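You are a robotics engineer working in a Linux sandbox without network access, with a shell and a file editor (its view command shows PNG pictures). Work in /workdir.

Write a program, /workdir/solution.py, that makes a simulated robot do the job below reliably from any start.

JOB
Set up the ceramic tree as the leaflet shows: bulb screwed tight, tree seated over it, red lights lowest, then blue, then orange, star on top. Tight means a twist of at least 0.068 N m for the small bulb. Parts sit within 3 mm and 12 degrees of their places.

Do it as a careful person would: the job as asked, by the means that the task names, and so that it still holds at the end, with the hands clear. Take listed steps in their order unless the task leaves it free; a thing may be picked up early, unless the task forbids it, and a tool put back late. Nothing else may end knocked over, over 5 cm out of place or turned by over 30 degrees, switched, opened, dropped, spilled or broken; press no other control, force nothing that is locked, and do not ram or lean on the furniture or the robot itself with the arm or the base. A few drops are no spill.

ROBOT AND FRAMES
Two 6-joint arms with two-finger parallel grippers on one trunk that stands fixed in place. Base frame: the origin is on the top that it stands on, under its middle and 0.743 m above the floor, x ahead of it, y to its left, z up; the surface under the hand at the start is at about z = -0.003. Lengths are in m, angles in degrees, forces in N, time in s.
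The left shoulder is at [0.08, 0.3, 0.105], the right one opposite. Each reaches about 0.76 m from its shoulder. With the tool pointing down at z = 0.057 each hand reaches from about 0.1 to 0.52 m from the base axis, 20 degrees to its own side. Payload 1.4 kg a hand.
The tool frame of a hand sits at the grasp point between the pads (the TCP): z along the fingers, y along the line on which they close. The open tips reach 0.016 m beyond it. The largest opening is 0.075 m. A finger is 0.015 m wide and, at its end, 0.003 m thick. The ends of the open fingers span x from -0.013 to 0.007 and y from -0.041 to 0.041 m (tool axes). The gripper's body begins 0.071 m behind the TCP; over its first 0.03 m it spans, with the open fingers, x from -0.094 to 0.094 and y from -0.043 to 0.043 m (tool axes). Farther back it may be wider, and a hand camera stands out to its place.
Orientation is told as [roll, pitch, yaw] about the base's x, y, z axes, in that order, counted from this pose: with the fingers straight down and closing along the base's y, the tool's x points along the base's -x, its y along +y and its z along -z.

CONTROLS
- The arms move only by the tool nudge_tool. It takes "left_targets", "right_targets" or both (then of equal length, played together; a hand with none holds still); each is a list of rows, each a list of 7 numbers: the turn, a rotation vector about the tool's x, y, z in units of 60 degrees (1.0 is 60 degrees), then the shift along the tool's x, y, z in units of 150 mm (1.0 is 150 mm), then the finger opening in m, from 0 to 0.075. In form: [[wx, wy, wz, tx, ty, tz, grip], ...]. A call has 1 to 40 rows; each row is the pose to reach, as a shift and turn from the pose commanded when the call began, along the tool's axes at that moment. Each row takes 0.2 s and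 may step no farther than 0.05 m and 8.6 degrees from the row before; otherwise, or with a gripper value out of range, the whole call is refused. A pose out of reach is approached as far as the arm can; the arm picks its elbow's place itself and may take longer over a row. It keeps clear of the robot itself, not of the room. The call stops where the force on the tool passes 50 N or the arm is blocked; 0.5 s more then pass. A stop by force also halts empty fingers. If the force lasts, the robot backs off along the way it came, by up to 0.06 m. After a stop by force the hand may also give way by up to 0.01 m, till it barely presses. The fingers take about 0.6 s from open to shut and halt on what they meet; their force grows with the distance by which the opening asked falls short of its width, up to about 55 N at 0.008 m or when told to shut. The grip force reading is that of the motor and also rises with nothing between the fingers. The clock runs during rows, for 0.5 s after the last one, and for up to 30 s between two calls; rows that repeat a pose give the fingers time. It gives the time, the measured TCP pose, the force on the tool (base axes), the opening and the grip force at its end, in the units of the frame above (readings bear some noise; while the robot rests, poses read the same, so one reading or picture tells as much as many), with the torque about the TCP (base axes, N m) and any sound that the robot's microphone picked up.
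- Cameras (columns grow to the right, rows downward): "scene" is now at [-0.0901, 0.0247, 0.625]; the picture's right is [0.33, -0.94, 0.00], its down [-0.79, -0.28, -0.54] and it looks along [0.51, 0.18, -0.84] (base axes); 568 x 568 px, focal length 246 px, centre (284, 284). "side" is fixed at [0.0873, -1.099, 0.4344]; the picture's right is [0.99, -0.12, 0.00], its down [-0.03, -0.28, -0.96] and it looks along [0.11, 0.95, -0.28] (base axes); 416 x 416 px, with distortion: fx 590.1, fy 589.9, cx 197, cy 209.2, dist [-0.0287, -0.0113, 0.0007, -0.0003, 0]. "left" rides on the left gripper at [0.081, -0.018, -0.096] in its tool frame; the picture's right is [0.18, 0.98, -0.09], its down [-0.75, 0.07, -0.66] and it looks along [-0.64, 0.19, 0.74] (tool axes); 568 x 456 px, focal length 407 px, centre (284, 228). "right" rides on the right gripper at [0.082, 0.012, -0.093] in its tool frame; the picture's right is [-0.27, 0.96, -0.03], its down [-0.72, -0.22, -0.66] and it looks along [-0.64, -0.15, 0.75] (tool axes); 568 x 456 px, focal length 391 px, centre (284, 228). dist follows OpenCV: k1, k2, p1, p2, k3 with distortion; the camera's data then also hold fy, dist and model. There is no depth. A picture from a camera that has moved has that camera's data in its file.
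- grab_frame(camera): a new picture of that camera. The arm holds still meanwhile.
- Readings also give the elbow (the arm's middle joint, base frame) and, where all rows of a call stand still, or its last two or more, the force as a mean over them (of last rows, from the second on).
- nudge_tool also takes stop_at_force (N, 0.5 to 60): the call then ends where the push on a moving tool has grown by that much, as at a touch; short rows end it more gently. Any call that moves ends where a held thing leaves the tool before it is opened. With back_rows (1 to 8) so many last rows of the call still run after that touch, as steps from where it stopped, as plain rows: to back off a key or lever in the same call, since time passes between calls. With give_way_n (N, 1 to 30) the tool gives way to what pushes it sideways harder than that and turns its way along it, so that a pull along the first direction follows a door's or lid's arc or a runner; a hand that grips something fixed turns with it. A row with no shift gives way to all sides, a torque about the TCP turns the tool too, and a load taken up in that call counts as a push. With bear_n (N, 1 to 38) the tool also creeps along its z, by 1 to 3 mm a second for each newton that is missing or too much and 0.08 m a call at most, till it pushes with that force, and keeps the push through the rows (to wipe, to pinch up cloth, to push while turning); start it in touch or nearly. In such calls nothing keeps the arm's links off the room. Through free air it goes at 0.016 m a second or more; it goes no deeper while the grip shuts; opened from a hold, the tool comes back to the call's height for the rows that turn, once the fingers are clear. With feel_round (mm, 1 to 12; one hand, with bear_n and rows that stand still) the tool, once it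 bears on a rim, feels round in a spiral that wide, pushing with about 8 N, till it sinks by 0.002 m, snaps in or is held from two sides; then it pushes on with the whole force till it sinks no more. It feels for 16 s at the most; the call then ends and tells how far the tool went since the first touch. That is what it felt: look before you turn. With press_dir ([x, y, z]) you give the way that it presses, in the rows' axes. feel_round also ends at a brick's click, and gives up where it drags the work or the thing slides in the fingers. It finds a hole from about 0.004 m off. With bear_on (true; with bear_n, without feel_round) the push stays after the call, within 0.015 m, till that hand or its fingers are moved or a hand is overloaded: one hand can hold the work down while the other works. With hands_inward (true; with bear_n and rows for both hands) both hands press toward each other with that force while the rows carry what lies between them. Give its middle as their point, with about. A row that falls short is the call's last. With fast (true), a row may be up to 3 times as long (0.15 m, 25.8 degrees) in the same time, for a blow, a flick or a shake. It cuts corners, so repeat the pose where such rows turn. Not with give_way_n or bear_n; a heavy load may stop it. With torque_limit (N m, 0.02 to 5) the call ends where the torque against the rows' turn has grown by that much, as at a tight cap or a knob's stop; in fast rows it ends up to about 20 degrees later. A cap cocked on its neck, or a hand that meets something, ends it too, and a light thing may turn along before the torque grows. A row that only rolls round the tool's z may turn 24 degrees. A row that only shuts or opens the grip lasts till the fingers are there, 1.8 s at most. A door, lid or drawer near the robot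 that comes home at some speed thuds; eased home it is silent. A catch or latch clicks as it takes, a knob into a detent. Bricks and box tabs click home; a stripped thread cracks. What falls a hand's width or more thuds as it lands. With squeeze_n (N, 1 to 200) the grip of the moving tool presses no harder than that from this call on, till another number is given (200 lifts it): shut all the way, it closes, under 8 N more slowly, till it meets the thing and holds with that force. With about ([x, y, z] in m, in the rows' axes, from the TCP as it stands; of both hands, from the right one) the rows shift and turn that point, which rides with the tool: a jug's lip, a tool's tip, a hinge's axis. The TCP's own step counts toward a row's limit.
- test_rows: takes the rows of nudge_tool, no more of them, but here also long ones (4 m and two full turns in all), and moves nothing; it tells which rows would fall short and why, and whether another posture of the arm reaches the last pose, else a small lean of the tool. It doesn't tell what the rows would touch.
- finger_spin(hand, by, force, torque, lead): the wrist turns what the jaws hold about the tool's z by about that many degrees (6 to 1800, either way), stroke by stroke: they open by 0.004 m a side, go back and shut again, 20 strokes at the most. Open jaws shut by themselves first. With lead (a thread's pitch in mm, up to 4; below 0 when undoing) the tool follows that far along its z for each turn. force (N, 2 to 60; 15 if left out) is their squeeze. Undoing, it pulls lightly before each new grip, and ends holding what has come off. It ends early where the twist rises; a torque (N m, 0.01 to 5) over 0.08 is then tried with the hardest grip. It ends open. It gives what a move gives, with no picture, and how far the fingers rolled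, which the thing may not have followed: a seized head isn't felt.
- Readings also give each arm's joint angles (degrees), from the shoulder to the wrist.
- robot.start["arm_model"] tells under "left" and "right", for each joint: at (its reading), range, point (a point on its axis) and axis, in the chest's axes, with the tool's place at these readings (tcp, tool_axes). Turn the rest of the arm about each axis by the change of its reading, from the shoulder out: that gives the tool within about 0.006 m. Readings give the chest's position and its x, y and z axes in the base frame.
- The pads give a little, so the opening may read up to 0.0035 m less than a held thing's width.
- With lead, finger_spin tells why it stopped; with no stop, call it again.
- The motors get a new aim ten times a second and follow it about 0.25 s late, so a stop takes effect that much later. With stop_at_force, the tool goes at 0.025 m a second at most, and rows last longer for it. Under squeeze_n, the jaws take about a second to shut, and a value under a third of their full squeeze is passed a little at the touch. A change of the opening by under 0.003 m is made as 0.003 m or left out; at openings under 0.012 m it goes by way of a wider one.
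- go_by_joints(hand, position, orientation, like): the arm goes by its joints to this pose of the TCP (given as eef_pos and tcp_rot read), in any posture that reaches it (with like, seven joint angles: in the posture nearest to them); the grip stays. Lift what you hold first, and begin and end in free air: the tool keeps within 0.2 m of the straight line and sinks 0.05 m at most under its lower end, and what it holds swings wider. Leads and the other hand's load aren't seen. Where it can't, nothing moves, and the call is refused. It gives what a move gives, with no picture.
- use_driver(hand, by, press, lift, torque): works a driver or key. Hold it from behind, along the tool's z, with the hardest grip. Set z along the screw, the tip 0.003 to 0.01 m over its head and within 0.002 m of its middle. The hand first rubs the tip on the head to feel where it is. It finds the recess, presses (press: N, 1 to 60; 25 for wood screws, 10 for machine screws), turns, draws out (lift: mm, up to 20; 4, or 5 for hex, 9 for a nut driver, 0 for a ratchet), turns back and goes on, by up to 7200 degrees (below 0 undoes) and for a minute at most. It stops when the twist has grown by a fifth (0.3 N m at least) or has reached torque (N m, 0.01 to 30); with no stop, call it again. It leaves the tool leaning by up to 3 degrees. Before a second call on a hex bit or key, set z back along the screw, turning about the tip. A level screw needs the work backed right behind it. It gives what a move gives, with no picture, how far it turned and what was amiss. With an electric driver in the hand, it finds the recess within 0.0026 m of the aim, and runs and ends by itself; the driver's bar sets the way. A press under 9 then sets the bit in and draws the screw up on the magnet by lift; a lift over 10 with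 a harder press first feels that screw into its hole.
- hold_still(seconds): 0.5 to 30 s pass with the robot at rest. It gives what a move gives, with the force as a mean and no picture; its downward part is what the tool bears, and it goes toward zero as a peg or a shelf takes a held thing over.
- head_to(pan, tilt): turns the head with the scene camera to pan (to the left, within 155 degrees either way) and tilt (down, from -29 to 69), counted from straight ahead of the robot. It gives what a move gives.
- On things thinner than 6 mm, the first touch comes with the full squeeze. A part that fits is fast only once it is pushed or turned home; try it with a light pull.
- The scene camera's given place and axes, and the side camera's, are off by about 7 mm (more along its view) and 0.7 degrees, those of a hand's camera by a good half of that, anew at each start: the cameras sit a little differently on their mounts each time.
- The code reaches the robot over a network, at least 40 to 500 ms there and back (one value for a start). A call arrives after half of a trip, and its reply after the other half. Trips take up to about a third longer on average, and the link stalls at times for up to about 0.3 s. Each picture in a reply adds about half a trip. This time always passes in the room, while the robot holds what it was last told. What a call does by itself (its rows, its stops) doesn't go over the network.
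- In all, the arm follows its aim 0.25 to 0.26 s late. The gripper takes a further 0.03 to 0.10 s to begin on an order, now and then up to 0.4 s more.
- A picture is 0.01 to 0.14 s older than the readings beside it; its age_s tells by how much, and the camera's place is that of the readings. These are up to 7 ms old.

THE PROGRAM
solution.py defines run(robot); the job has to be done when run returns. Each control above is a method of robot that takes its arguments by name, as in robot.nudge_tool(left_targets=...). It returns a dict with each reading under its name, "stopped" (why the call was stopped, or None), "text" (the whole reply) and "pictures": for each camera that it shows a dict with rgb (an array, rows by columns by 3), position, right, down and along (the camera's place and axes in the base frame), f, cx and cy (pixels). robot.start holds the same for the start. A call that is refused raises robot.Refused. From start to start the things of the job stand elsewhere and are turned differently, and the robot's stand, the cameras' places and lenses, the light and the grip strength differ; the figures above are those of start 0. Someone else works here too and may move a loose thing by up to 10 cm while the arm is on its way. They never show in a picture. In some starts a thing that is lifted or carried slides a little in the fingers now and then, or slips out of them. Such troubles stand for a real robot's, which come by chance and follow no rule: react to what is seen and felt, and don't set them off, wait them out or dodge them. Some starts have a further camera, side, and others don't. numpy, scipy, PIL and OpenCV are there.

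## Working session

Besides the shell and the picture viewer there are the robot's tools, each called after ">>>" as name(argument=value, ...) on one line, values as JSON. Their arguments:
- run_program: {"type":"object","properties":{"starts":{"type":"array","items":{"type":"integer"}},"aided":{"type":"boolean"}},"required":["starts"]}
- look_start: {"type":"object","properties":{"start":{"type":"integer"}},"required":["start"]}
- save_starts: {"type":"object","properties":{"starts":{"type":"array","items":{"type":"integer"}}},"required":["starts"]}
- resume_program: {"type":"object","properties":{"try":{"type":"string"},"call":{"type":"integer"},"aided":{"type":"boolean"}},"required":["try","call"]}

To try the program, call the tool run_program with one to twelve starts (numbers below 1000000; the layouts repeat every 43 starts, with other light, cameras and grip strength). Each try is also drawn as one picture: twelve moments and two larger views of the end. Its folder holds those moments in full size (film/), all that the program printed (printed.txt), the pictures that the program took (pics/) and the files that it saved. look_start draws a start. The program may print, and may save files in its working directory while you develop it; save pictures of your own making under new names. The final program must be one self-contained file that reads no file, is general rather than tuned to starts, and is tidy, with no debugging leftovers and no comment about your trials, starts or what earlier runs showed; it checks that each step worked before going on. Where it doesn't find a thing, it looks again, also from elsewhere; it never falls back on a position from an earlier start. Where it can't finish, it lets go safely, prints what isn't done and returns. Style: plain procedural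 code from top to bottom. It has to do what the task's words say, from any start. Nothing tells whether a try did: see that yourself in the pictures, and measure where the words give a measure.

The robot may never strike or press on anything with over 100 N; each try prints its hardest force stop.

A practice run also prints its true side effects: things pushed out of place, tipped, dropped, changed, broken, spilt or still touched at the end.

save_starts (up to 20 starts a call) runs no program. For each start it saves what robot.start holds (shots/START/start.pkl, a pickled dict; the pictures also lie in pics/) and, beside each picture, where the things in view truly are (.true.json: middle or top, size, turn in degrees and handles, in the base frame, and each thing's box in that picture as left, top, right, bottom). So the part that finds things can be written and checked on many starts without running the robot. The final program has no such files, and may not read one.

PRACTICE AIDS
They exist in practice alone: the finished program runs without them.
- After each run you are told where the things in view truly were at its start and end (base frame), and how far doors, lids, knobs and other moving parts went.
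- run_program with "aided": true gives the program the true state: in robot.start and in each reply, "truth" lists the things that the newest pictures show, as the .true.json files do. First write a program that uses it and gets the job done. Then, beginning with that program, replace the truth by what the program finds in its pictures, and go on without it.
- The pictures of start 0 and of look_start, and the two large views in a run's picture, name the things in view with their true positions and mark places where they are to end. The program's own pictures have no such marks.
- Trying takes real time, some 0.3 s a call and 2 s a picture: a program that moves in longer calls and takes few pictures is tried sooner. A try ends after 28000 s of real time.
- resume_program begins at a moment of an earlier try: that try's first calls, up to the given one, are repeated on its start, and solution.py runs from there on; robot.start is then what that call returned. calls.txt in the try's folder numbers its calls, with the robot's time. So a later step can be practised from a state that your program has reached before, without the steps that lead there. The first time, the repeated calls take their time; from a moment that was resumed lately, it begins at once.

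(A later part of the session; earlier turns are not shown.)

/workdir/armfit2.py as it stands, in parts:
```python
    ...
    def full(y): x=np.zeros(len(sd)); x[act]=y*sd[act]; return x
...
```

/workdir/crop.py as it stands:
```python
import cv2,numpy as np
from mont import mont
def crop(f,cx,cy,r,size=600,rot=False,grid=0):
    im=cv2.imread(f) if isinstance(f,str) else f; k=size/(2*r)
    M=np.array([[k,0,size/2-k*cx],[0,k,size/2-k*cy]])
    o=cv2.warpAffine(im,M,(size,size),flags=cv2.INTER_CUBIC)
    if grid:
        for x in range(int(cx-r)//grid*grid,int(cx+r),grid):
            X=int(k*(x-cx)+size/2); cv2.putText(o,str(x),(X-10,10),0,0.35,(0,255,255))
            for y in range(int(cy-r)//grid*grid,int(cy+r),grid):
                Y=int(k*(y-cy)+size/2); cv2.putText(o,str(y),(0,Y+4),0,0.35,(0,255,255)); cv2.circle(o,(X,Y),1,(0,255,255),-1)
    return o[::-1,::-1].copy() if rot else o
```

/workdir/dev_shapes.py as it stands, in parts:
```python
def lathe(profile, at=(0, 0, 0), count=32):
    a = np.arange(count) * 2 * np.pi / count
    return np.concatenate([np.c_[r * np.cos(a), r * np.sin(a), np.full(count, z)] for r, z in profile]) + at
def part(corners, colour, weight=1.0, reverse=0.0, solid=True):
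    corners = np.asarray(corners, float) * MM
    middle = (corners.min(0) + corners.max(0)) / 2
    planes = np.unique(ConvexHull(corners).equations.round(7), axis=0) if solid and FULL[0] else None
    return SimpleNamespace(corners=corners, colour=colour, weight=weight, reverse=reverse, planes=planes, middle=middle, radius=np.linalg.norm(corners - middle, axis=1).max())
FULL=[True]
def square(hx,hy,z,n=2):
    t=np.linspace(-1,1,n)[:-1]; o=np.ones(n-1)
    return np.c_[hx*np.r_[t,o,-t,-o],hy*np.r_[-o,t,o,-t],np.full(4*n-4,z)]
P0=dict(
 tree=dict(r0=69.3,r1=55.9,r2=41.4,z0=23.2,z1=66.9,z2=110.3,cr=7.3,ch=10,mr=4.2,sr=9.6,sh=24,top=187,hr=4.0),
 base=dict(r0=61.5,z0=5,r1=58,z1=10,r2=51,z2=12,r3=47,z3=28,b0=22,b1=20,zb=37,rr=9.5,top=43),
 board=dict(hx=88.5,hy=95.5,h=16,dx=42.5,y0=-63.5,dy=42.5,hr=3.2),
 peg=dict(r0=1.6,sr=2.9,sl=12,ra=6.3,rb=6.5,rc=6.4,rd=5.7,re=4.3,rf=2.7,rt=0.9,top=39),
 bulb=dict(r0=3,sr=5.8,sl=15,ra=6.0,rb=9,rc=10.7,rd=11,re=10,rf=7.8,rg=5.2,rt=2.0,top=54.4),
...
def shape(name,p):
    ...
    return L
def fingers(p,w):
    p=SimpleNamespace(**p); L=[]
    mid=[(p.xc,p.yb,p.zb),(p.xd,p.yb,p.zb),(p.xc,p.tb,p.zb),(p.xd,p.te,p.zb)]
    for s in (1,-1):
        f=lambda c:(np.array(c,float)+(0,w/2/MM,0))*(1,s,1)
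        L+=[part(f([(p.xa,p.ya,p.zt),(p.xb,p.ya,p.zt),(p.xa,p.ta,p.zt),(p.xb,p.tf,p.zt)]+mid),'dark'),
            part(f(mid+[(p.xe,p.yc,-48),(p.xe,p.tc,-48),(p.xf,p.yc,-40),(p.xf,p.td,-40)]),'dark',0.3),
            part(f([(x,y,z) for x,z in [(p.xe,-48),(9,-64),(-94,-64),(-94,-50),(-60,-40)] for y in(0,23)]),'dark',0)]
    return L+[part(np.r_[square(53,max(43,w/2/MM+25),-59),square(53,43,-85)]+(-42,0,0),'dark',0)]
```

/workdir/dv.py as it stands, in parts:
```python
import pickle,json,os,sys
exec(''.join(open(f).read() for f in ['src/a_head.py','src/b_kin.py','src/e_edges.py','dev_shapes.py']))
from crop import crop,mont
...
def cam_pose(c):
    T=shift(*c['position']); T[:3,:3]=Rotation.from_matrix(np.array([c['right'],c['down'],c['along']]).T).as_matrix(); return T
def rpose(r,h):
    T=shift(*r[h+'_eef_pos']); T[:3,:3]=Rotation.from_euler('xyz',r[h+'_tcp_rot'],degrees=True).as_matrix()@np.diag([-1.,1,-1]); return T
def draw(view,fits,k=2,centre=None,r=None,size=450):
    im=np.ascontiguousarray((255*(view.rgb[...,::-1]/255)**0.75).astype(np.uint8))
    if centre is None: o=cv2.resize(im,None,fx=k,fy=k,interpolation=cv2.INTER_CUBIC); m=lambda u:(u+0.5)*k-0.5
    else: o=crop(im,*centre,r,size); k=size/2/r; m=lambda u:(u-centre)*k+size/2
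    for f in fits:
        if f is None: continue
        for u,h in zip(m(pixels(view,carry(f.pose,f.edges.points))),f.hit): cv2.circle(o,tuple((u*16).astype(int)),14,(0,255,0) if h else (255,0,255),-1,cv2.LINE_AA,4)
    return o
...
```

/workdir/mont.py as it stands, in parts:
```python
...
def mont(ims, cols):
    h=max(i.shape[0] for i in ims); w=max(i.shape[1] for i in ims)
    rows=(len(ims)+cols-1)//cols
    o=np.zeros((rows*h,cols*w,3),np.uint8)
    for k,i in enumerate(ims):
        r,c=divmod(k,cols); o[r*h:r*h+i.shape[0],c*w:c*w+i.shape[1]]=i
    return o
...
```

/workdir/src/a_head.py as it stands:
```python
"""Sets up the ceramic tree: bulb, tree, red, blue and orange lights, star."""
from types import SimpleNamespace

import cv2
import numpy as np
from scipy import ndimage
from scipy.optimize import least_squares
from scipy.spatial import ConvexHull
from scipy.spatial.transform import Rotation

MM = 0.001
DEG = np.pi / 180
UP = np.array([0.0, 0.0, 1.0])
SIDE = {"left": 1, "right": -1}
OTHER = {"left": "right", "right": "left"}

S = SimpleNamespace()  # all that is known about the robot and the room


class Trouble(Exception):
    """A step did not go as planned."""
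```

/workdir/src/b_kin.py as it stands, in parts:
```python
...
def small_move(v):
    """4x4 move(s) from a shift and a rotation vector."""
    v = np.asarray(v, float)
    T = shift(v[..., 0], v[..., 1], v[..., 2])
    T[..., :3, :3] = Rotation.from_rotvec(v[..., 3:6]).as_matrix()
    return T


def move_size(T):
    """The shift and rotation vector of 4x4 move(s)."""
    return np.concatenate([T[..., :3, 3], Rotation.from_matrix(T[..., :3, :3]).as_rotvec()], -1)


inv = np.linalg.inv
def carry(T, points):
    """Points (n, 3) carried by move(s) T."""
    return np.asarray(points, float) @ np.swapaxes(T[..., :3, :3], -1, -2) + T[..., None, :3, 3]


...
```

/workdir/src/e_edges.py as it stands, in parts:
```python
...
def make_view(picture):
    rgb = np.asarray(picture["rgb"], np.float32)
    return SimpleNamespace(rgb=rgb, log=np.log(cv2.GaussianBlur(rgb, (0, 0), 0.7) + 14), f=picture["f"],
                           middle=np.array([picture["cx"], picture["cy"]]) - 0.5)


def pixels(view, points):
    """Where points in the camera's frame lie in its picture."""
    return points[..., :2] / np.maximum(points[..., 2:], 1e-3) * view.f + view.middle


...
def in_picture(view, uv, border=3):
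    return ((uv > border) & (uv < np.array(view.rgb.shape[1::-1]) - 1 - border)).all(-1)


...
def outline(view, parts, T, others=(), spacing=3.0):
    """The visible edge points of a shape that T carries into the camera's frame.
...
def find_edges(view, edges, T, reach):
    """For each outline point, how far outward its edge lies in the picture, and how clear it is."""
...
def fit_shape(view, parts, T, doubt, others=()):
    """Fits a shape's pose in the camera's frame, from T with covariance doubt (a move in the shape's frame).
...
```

View /workdir/view/a.png

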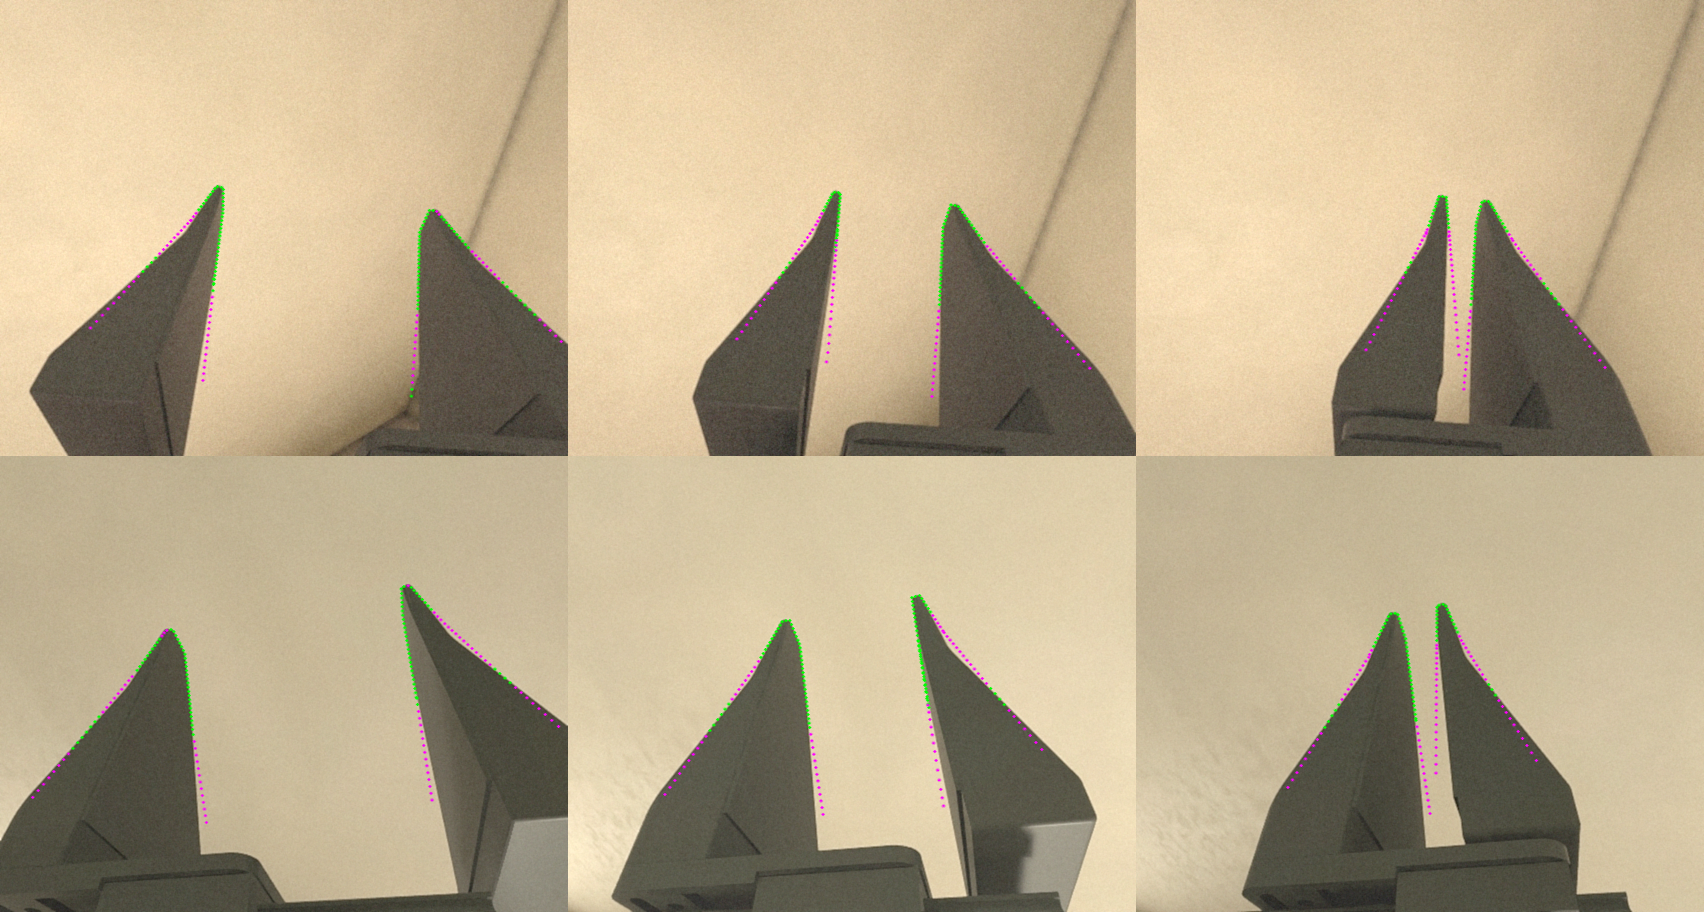

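```bash
cd /workdir && python - <<'EOF'
s=open('dev_shapes.py').read()
i=s.index('def fingers')
s=s[:i]+'''def fingers(p,w):
    p=SimpleNamespace(**p); L=[]
    tip=[(p.xa,0,16),(p.xb,0,16),(p.xa2,p.ta,p.zt),(p.xb,p.tf,p.zt)]
    mid=[(p.xc,p.yb,p.zb),(p.xd,p.yb,p.zb),(p.xc2,p.tb,p.zb),(p.xd,p.te,p.zb)]
    root=[(p.xe,p.yc,-56),(p.xe2,p.tc,-56),(p.xf,p.yd,-40),(p.xf,p.td,-40)]
    for s in (1,-1):
        f=lambda c:(np.array(c,float)+(0,w/2/MM+p.ya,0))*(1,s,1)
        L+=[part(f(tip+mid),'dark'),part(f(mid+root),'dark',0.3),
            part(f(root+[(x,y,z) for x,z in [(9,-66),(-94,-66),(-94,-50)] for y in(3,24)]),'dark',0)]
    return L+[part(np.r_[square(50,43,-63),square(50,43,-85)]+(-44,0,0),'dark',0)]
'''
open('dev_shapes.py','w').write(s)
import json
P=json.load(open('P.json')); P['finger']=dict(xa=6.5,xa2=6.5,xb=-4,ta=2.5,tf=2.5,zt=16,xc=7,xc2=7,xd=-24,tb=7,te=7,zb=-8,yb=0,xe=8,xe2=8,yc=2,yd=2,tc=24,xf=-60,td=18,ya=0); json.dump(P,open('P.json','w'))
EOF
cat > fingerfit.py <<'EOF'
from dv import *
O=[]; MT={}
for run in ['008_start13','008_start26','008_start4']:
    st,L=pickle.load(open(f'runs/{run}/log.pkl','rb'))
    for h in SIDE:
        for l in [l for l in L if l['cam']==h][:4]:
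            v=make_view(l['pic']); M=inv(rpose(l['reply'],h))@cam_pose(l['pic']); w=l['reply'][h+'_gripper_width']
            O.append((len(MT)-((run,h) in MT),v,M,w))
            if (run,h) not in MT:
                f=fit_shape(v,fingers(P0['finger'],w),inv(M),np.diag([0.007]*3+[0.003]*3)**2); MT[run,h]=np.r_[move_size(inv(M)@inv(f.pose)),0]
X=np.array(list(MT.values())); F=P0['finger']; F0=np.array(list(F.values()),float); n=len(F)
for it in range(14):
    N=n+X.size; H=np.zeros((N,N)); g=np.zeros(N); st=[]
    for k,v,M,w in O:
        FULL[0]=True; parts=fingers(F,w); FULL[0]=False; T=inv(M@small_move(X[k])); e=outline(v,parts,T); found,clear=find_edges(v,e,T,8 if it<4 else 3)
        def sup(parts):
            r=np.zeros(len(found))
            for j in np.unique(e.owner):
                m=e.owner==j; c0=fingers0[j].corners; wts=W[j]; r[m]=(pixels(v,carry(T,wts@parts[j].corners))*e.normals[m]).sum(1)
            return r
        from scipy.optimize import nnls
        fingers0=parts; W={j:np.array([nnls(np.r_[parts[j].corners.T*100,np.ones((1,len(parts[j].corners)))],np.r_[p*100,1])[0] for p in e.points[e.owner==j]]) for j in np.unique(e.owner)}
        r0=sup(parts); miss=found-r0+X[k,6]
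        Js=np.array([(sup(fingers({**F,q:F[q]+0.01},w))-r0)/0.01 for q in F]).T
        nr=lambda T:(pixels(v,carry(T,e.points))*e.normals).sum(-1)
        Jc=(nr(inv(M@small_move(X[k,:6]+np.eye(6)*1e-6)))-nr(T)).T/1e-6
        J=np.c_[Js,Jc,-np.ones(len(miss))]; wt=clear*e.weight/(1+(miss/(5 if it<4 else 1.5))**2)**2/4; ii=np.r_[np.arange(n),n+7*k+np.arange(7)]
        H[np.ix_(ii,ii)]+=J.T@(J*wt[:,None]); g[ii]+=J.T@(wt*miss); st.append((np.median(np.abs(miss)),(np.abs(miss)<1.2).mean()))
    pr=np.r_[np.full(n,1/1.5**2),np.tile(1/np.array([0.003,0.003,0.006,0.004,0.004,0.004,0.3])**2,len(X))]
    x=np.r_[np.array(list(F.values()))-F0,X.ravel()]; d=np.linalg.solve(H+np.diag(pr),g-pr*x)
    for q,dd in zip(F,d): F[q]=round(F[q]+float(dd),2)
    X+=d[n:].reshape(X.shape)
print(np.mean(st,0)); print(F); sd=np.sqrt(np.diag(inv(H+np.diag(pr)))); print(sd[:n],sd[n:n+7]/([MM]*3+[DEG]*3+[1]))
for k,x in zip(MT,X): print(k,x/([MM]*3+[DEG]*3+[1]))
json.dump(P0,open('P.json','w'))
FULL[0]=True; ims=[]
for k,v,M,w in O[4:8]+O[12:14]:
    f=fit_shape(v,fingers(F,w),inv(M@small_move(X[k])),np.diag([0.003]*3+[0.004]*3)**2); print(w,f.share,f.move/([MM]*3+[DEG]*3)); v.rgb=np.clip(v.rgb*1.6,0,255); ims.append(draw(v,[f],1)[100:])
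cv2.imwrite('view/a.png',mont(ims,3))
EOF
python fingerfit.py
```

```text
[1.13 0.74]
{'xa': 7.31, 'xb': -4.51, 'ta': 2.84, 'xc': 7.28, 'xd': -27.28, 'tb': 7.6, 'zb': -10.05, 'xe': 8.03, 'tc': 26.47, 'ya': 0.0, 'yb': 0.7, 'yc': 3.83, 'zt': 16.52, 'xf': -57.83, 'td': 18.0, 'te': 6.35, 'tf': 2.5, 'xa2': 7.41, 'xc2': 7.28, 'xe2': 7.51, 'yd': 3.36}
[0.56 0.61 0.13 0.83 0.68 0.15 0.43 1.27 0.32 0.08 0.09 0.21 0.46 1.11 1.5  1.24 1.5  0.55 0.54 0.58 0.23] [0.32 0.56 0.53 0.17 0.13 0.11 0.19]
('008_start13', 'left') [-2.62 -1.28 -3.73  0.09 -0.1  -0.11  0.08]
('008_start13', 'right') [-3.81 -0.25  8.13 -0.02 -0.07 -0.11  0.03]
('008_start26', 'left') [-1.94 -0.51 -2.76 -0.03  0.03  0.12 -0.01]
('008_start26', 'right') [ 4.11  4.72  7.23 -0.02  0.02 -0.1  -0.1 ]
('008_start4', 'left') [ 1.58 -3.44  2.8   0.06 -0.34 -0.02 -0.07]
('008_start4', 'right') [-1.2  -0.93 -2.03 -0.08  0.09 -0.19 -0.04]
0.0752 0.9999999999999999 [-0.04  0.1   0.17 -0.04  0.    0.06]
0.04 0.9737954353338969 [ 0.03  0.   -0.25 -0.01 -0.01  0.07]
0.0128 0.9819277108433733 [ 0.68  0.1  -1.14  0.04 -0.04  0.04]
0.0 0.4109014675052413 [-1.88 -0.33 -0.77  0.03 -0.04 -0.  ]
0.075 0.9948141745894553 [ 0.06  0.    0.19 -0.04  0.01  0.05]
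0.04 0.9737678855325912 [-0.11 -0.02  0.24 -0.   -0.01 -0.03]
```

View /workdir/view/a.png

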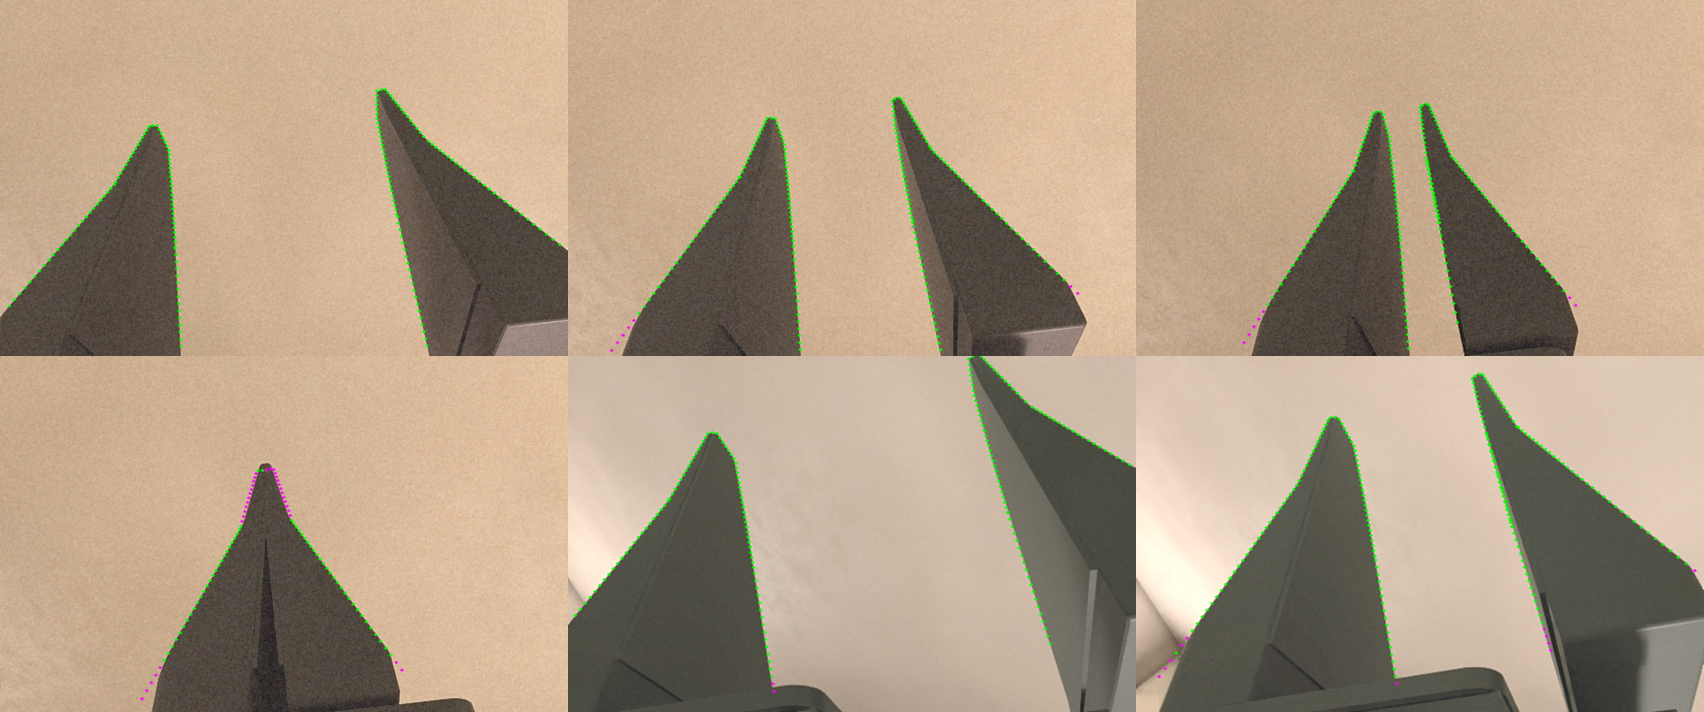

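```bash
cd /workdir && sed -i 's/==h\]\[:4\]/==h][:3]/; s/O\[4:8\]+O\[12:14\]/O/' fingerfit.py && sed -i 's/p.yc,-56/p.yc,-52/; s/p.tc,-56/p.tc,-52/' dev_shapes.py && python - <<'EOF'
import json
P=json.load(open('P.json')); P['finger'].update(tc=24.8,yc=3.5,xa=7,xa2=7,xc=7,xc2=7,xe=7,xe2=7,zt=16); json.dump(P,open('P.json','w'))
EOF
python fingerfit.py; python - <<'EOF'
import pickle,json
st=pickle.load(open('/workdir/shots/0/start.pkl','rb'))
print(st.keys()); print({k:v for k,v in st['pictures']['left'].items() if k!='rgb'}); print({k:v for k,v in st['pictures']['scene'].items() if k!='rgb'})
print(json.load(open('/workdir/shots/0/pics/000_scene.true.json'))['things'][:3])
for n in range(30):
    if n!=22:
        st=pickle.load(open(f'/workdir/shots/{n}/start.pkl','rb')); print(n,[(c,p['rgb'].shape[:2],round(p['f']),'dist' in p) for c,p in st['pictures'].items() if c!='side'],st['head pan, tilt'],end=' | ') if n<8 else None
EOF
```

```text
[0.21 0.99]
{'xa': 6.97, 'xb': -4.74, 'ta': 2.87, 'xc': 7.2, 'xd': -28.26, 'tb': 7.72, 'zb': -10.51, 'xe': 7.3, 'tc': 24.99, 'ya': -0.02, 'yb': 0.77, 'yc': 3.56, 'zt': 16.66, 'xf': -56.75, 'td': 18.0, 'te': 6.38, 'tf': 2.5, 'xa2': 7.04, 'xc2': 7.04, 'xe2': 7.08, 'yd': 3.15}
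[0.57 0.61 0.13 0.84 0.68 0.15 0.44 1.29 0.31 0.08 0.09 0.22 0.46 1.05 1.5  1.5  1.5  0.55 0.54 0.57 0.22] [0.32 0.56 0.52 0.18 0.14 0.11 0.19]
('008_start13', 'left') [-2.7  -1.09 -3.5   0.08 -0.09 -0.12  0.09]
('008_start13', 'right') [-3.73 -0.04  8.3  -0.02 -0.09 -0.11  0.06]
('008_start26', 'left') [-2.05 -0.29 -2.57 -0.02  0.05  0.12  0.01]
('008_start26', 'right') [ 4.24  4.89  7.46 -0.03 -0.   -0.1  -0.09]
('008_start4', 'left') [ 1.49 -3.22  3.    0.07 -0.31 -0.02 -0.06]
('008_start4', 'right') [-1.1  -0.74 -1.8  -0.08  0.08 -0.19 -0.03]
0.0752 0.9918181818181817 [-0.03  0.04  0.17 -0.01 -0.05  0.  ]
0.04 0.9920634920634921 [-0.04 -0.03 -0.02 -0.02 -0.05  0.03]
0.0128 0.9905263157894735 [ 0.48 -0.12 -1.01 -0.02 -0.08 -0.04]
0.0752 1.0000000000000002 [-0.03  0.09  0.17 -0.03 -0.01  0.06]
0.04 0.9922547332185888 [ 0.02 -0.01 -0.22 -0.01 -0.01  0.06]
0.0128 0.9920000000000002 [ 0.56  0.08 -0.97  0.05 -0.03  0.06]
0.075 0.9943555973659454 [-0.01 -0.01  0.13  0.02 -0.03 -0.03]
0.04 0.9888372093023257 [-0.03 -0.02  0.13  0.04  0.01 -0.04]
0.013 0.9901423877327491 [-0.13  0.04  0.08  0.01 -0.    0.  ]
0.075 0.997422680412371 [ 0.06  0.01  0.16 -0.03 -0.03  0.07]
0.04 0.988 [-0.14 -0.04  0.3  -0.   -0.01 -0.02]
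0.013 0.9785783836416746 [-0.16 -0.03  0.23 -0.02 -0.05 -0.01]
0.075 0.9999999999999999 [-0.03 -0.02  0.14 -0.    0.   -0.06]
0.0399 0.9896462467644522 [ 0.16 -0.01 -0.3  -0.03  0.03 -0.04]
0.0129 0.9910447761194029 [ 0.36 -0.14 -0.6  -0.09 -0.01 -0.01]
0.075 0.9920283436669617 [-0.   -0.1   0.1  -0.    0.    0.01]
0.0399 0.9897260273972603 [ 0.18  0.06 -0.28 -0.1   0.03 -0.05]
0.0129 0.9907502569373073 [ 0.35  0.18 -0.56 -0.06  0.01 -0.05]
dict_keys(['stopped', 'text', 'time', 'left_eef_pos', 'left_tcp_rot', 'left_force', 'left_ft_torque', 'left_gripper_width', 'left_gripper_force', 'left_joint angles', 'left_elbow', 'right_eef_pos', 'right_tcp_rot', 'right_force', 'right_ft_torque', 'right_gripper_width', 'right_gripper_force', 'right_joint angles', 'right_elbow', 'chest position', 'chest axes', 'head pan, tilt', 'pictures', 'arm_model'])
{'position': array([0.3159, 0.2774, 0.2228]), 'right': array([-0.1826,  0.9792,  0.0884]), 'down': array([0.7556, 0.0823, 0.6499]), 'along': array([ 0.6291,  0.1855, -0.7549]), 'f': 407.1, 'cx': 284.0, 'cy': 228.0, 'age_s': 0.084}
{'position': array([-0.0901,  0.0247,  0.625 ]), 'right': array([ 0.3332, -0.9428,  0.    ]), 'down': array([-0.793 , -0.2803, -0.5409]), 'along': array([ 0.51  ,  0.1802, -0.8411]), 'f': 246.4, 'cx': 284.0, 'cy': 284.0, 'age_s': 0.107}
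[{'name': 'tree base', 'centre': [0.239, 0.14, 0.02], 'size': [0.129, 0.129, 0.045], 'yaw': -154.0, 'tilt': 0, 'foot_top_z': [-0.003, 0.042], 'box': [261, 282, 306, 321]}, {'name': 'ceramic tree', 'centre': [0.225, 0.35, 0.095], 'size': [0.137, 0.137, 0.196], 'yaw': 28.0, 'tilt': 0, 'foot_top_z': [-0.003, 0.193], 'box': [210, 248, 240, 303]}, {'name': 'peg light', 'centre': [0.24, -0.165, 0.023], 'size': [0.014, 0.014, 0.041], 'yaw': -95.0, 'tilt': 0, 'foot_top_z': [0.002, 0.043], 'box': [389, 328, 396, 336]}]
0 [('scene', (568, 568), 246, False), ('right', (456, 568), 391, False), ('left', (456, 568), 407, False)] [19.5, 57.3] | 1 [('scene', (568, 568), 293, False), ('right', (456, 568), 379, False), ('left', (456, 568), 391, False)] [24.3, 50.2] | 2 [('scene', (568, 568), 262, False), ('right', (456, 568), 373, False), ('left', (456, 568), 351, False)] [0.5, 56.3] | 3 [('scene', (568, 568), 264, False), ('right', (456, 568), 387, False), ('left', (456, 568), 439, False)] [9.7, 57.5] | 4 [('scene', (568, 568), 233, False), ('right', (456, 568), 416, False), ('left', (456, 568), 378, False)] [0.3, 48.4] | 5 [('scene', (568, 568), 266, False), ('right', (456, 568), 430, False), ('left', (456, 568), 434, False)] [21.5, 56.9] | 6 [('scene', (568, 568), 231, False), ('right', (456, 568), 354, False), ('left', (456, 568), 394, False)] [14.0, 52.3] | 7 [('scene', (568, 568), 253, False), ('right', (456, 568), 414, False), ('left', (456, 568), 403, False)] [13.7, 60.0] | 
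```

```bash
cd /workdir && cat > t.py <<'EOF'
from dv import *
CAM,OBJ,W,O=pickle.load(open('ba.pkl','rb')); LOG={}
c=[]
for o in O:
    if o['name']=='tree':
        if o['run'] not in LOG: LOG[o['run']]=pickle.load(open(f"runs/{o['run']}/log.pkl",'rb'))[1]
        C=CAM[o['run'],o['i']]; T=inv(C)@OBJ[o['run'],o['j']]; v=make_view(LOG[o['run']][o['i']]['pic'])
        u=pixels(v,carry(T,[(0,0,0),(0,0,0.15)]))
        if in_picture(v,u,20).all(): c.append((C[2,2],o['run'],o['i'],v,T))
c.sort(key=lambda x:-x[0]); print([(round(x[0],2),x[1][-2:],x[2]) for x in c[:20]])
ims=[]; last=9
for a,run,i,v,T in c:
    if abs(a-last)<0.004: continue
    last=a
    u=pixels(v,carry(T,lathe([(75,0),(10,187)])*MM)); ce=(u.min(0)+u.max(0))/2; r=np.ptp(u,axis=0).max()/2+5; size=600
    im=crop((255*(v.rgb[...,::-1]/255)**0.55).astype(np.uint8).copy(),*ce,r,size)
    e=outline(v,[part(lathe(pr),'green') for pr in ([(65,0),(30,50)],[(52,45),(20,94)],[(37,90),(13,136)],[(23,134),(9,162)])],T)
    for p in (pixels(v,carry(T,e.points))-ce)*size/2/r+size/2: cv2.circle(im,tuple(p.astype(int)),1,(0,0,255),-1)
    ims.append(im)
    if len(ims)==6: break
cv2.imwrite('view/a.png',mont(ims,3))
EOF
python t.py
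```

```text
[(np.float64(-0.51), '26', 46), (np.float64(-0.52), '26', 45), (np.float64(-0.52), '26', 44), (np.float64(-0.52), '26', 8), (np.float64(-0.55), '26', 36), (np.float64(-0.55), '26', 37), (np.float64(-0.55), '26', 38), (np.float64(-0.6), 't4', 39), (np.float64(-0.6), 't4', 38), (np.float64(-0.61), '13', 7), (np.float64(-0.61), '13', 8), (np.float64(-0.61), '13', 6), (np.float64(-0.62), 't4', 42), (np.float64(-0.64), 't4', 5), (np.float64(-0.64), 't4', 41), (np.float64(-0.64), 't4', 40), (np.float64(-0.65), '13', 5), (np.float64(-0.66), '26', 41), (np.float64(-0.66), '26', 42), (np.float64(-0.66), '13', 9)]
```

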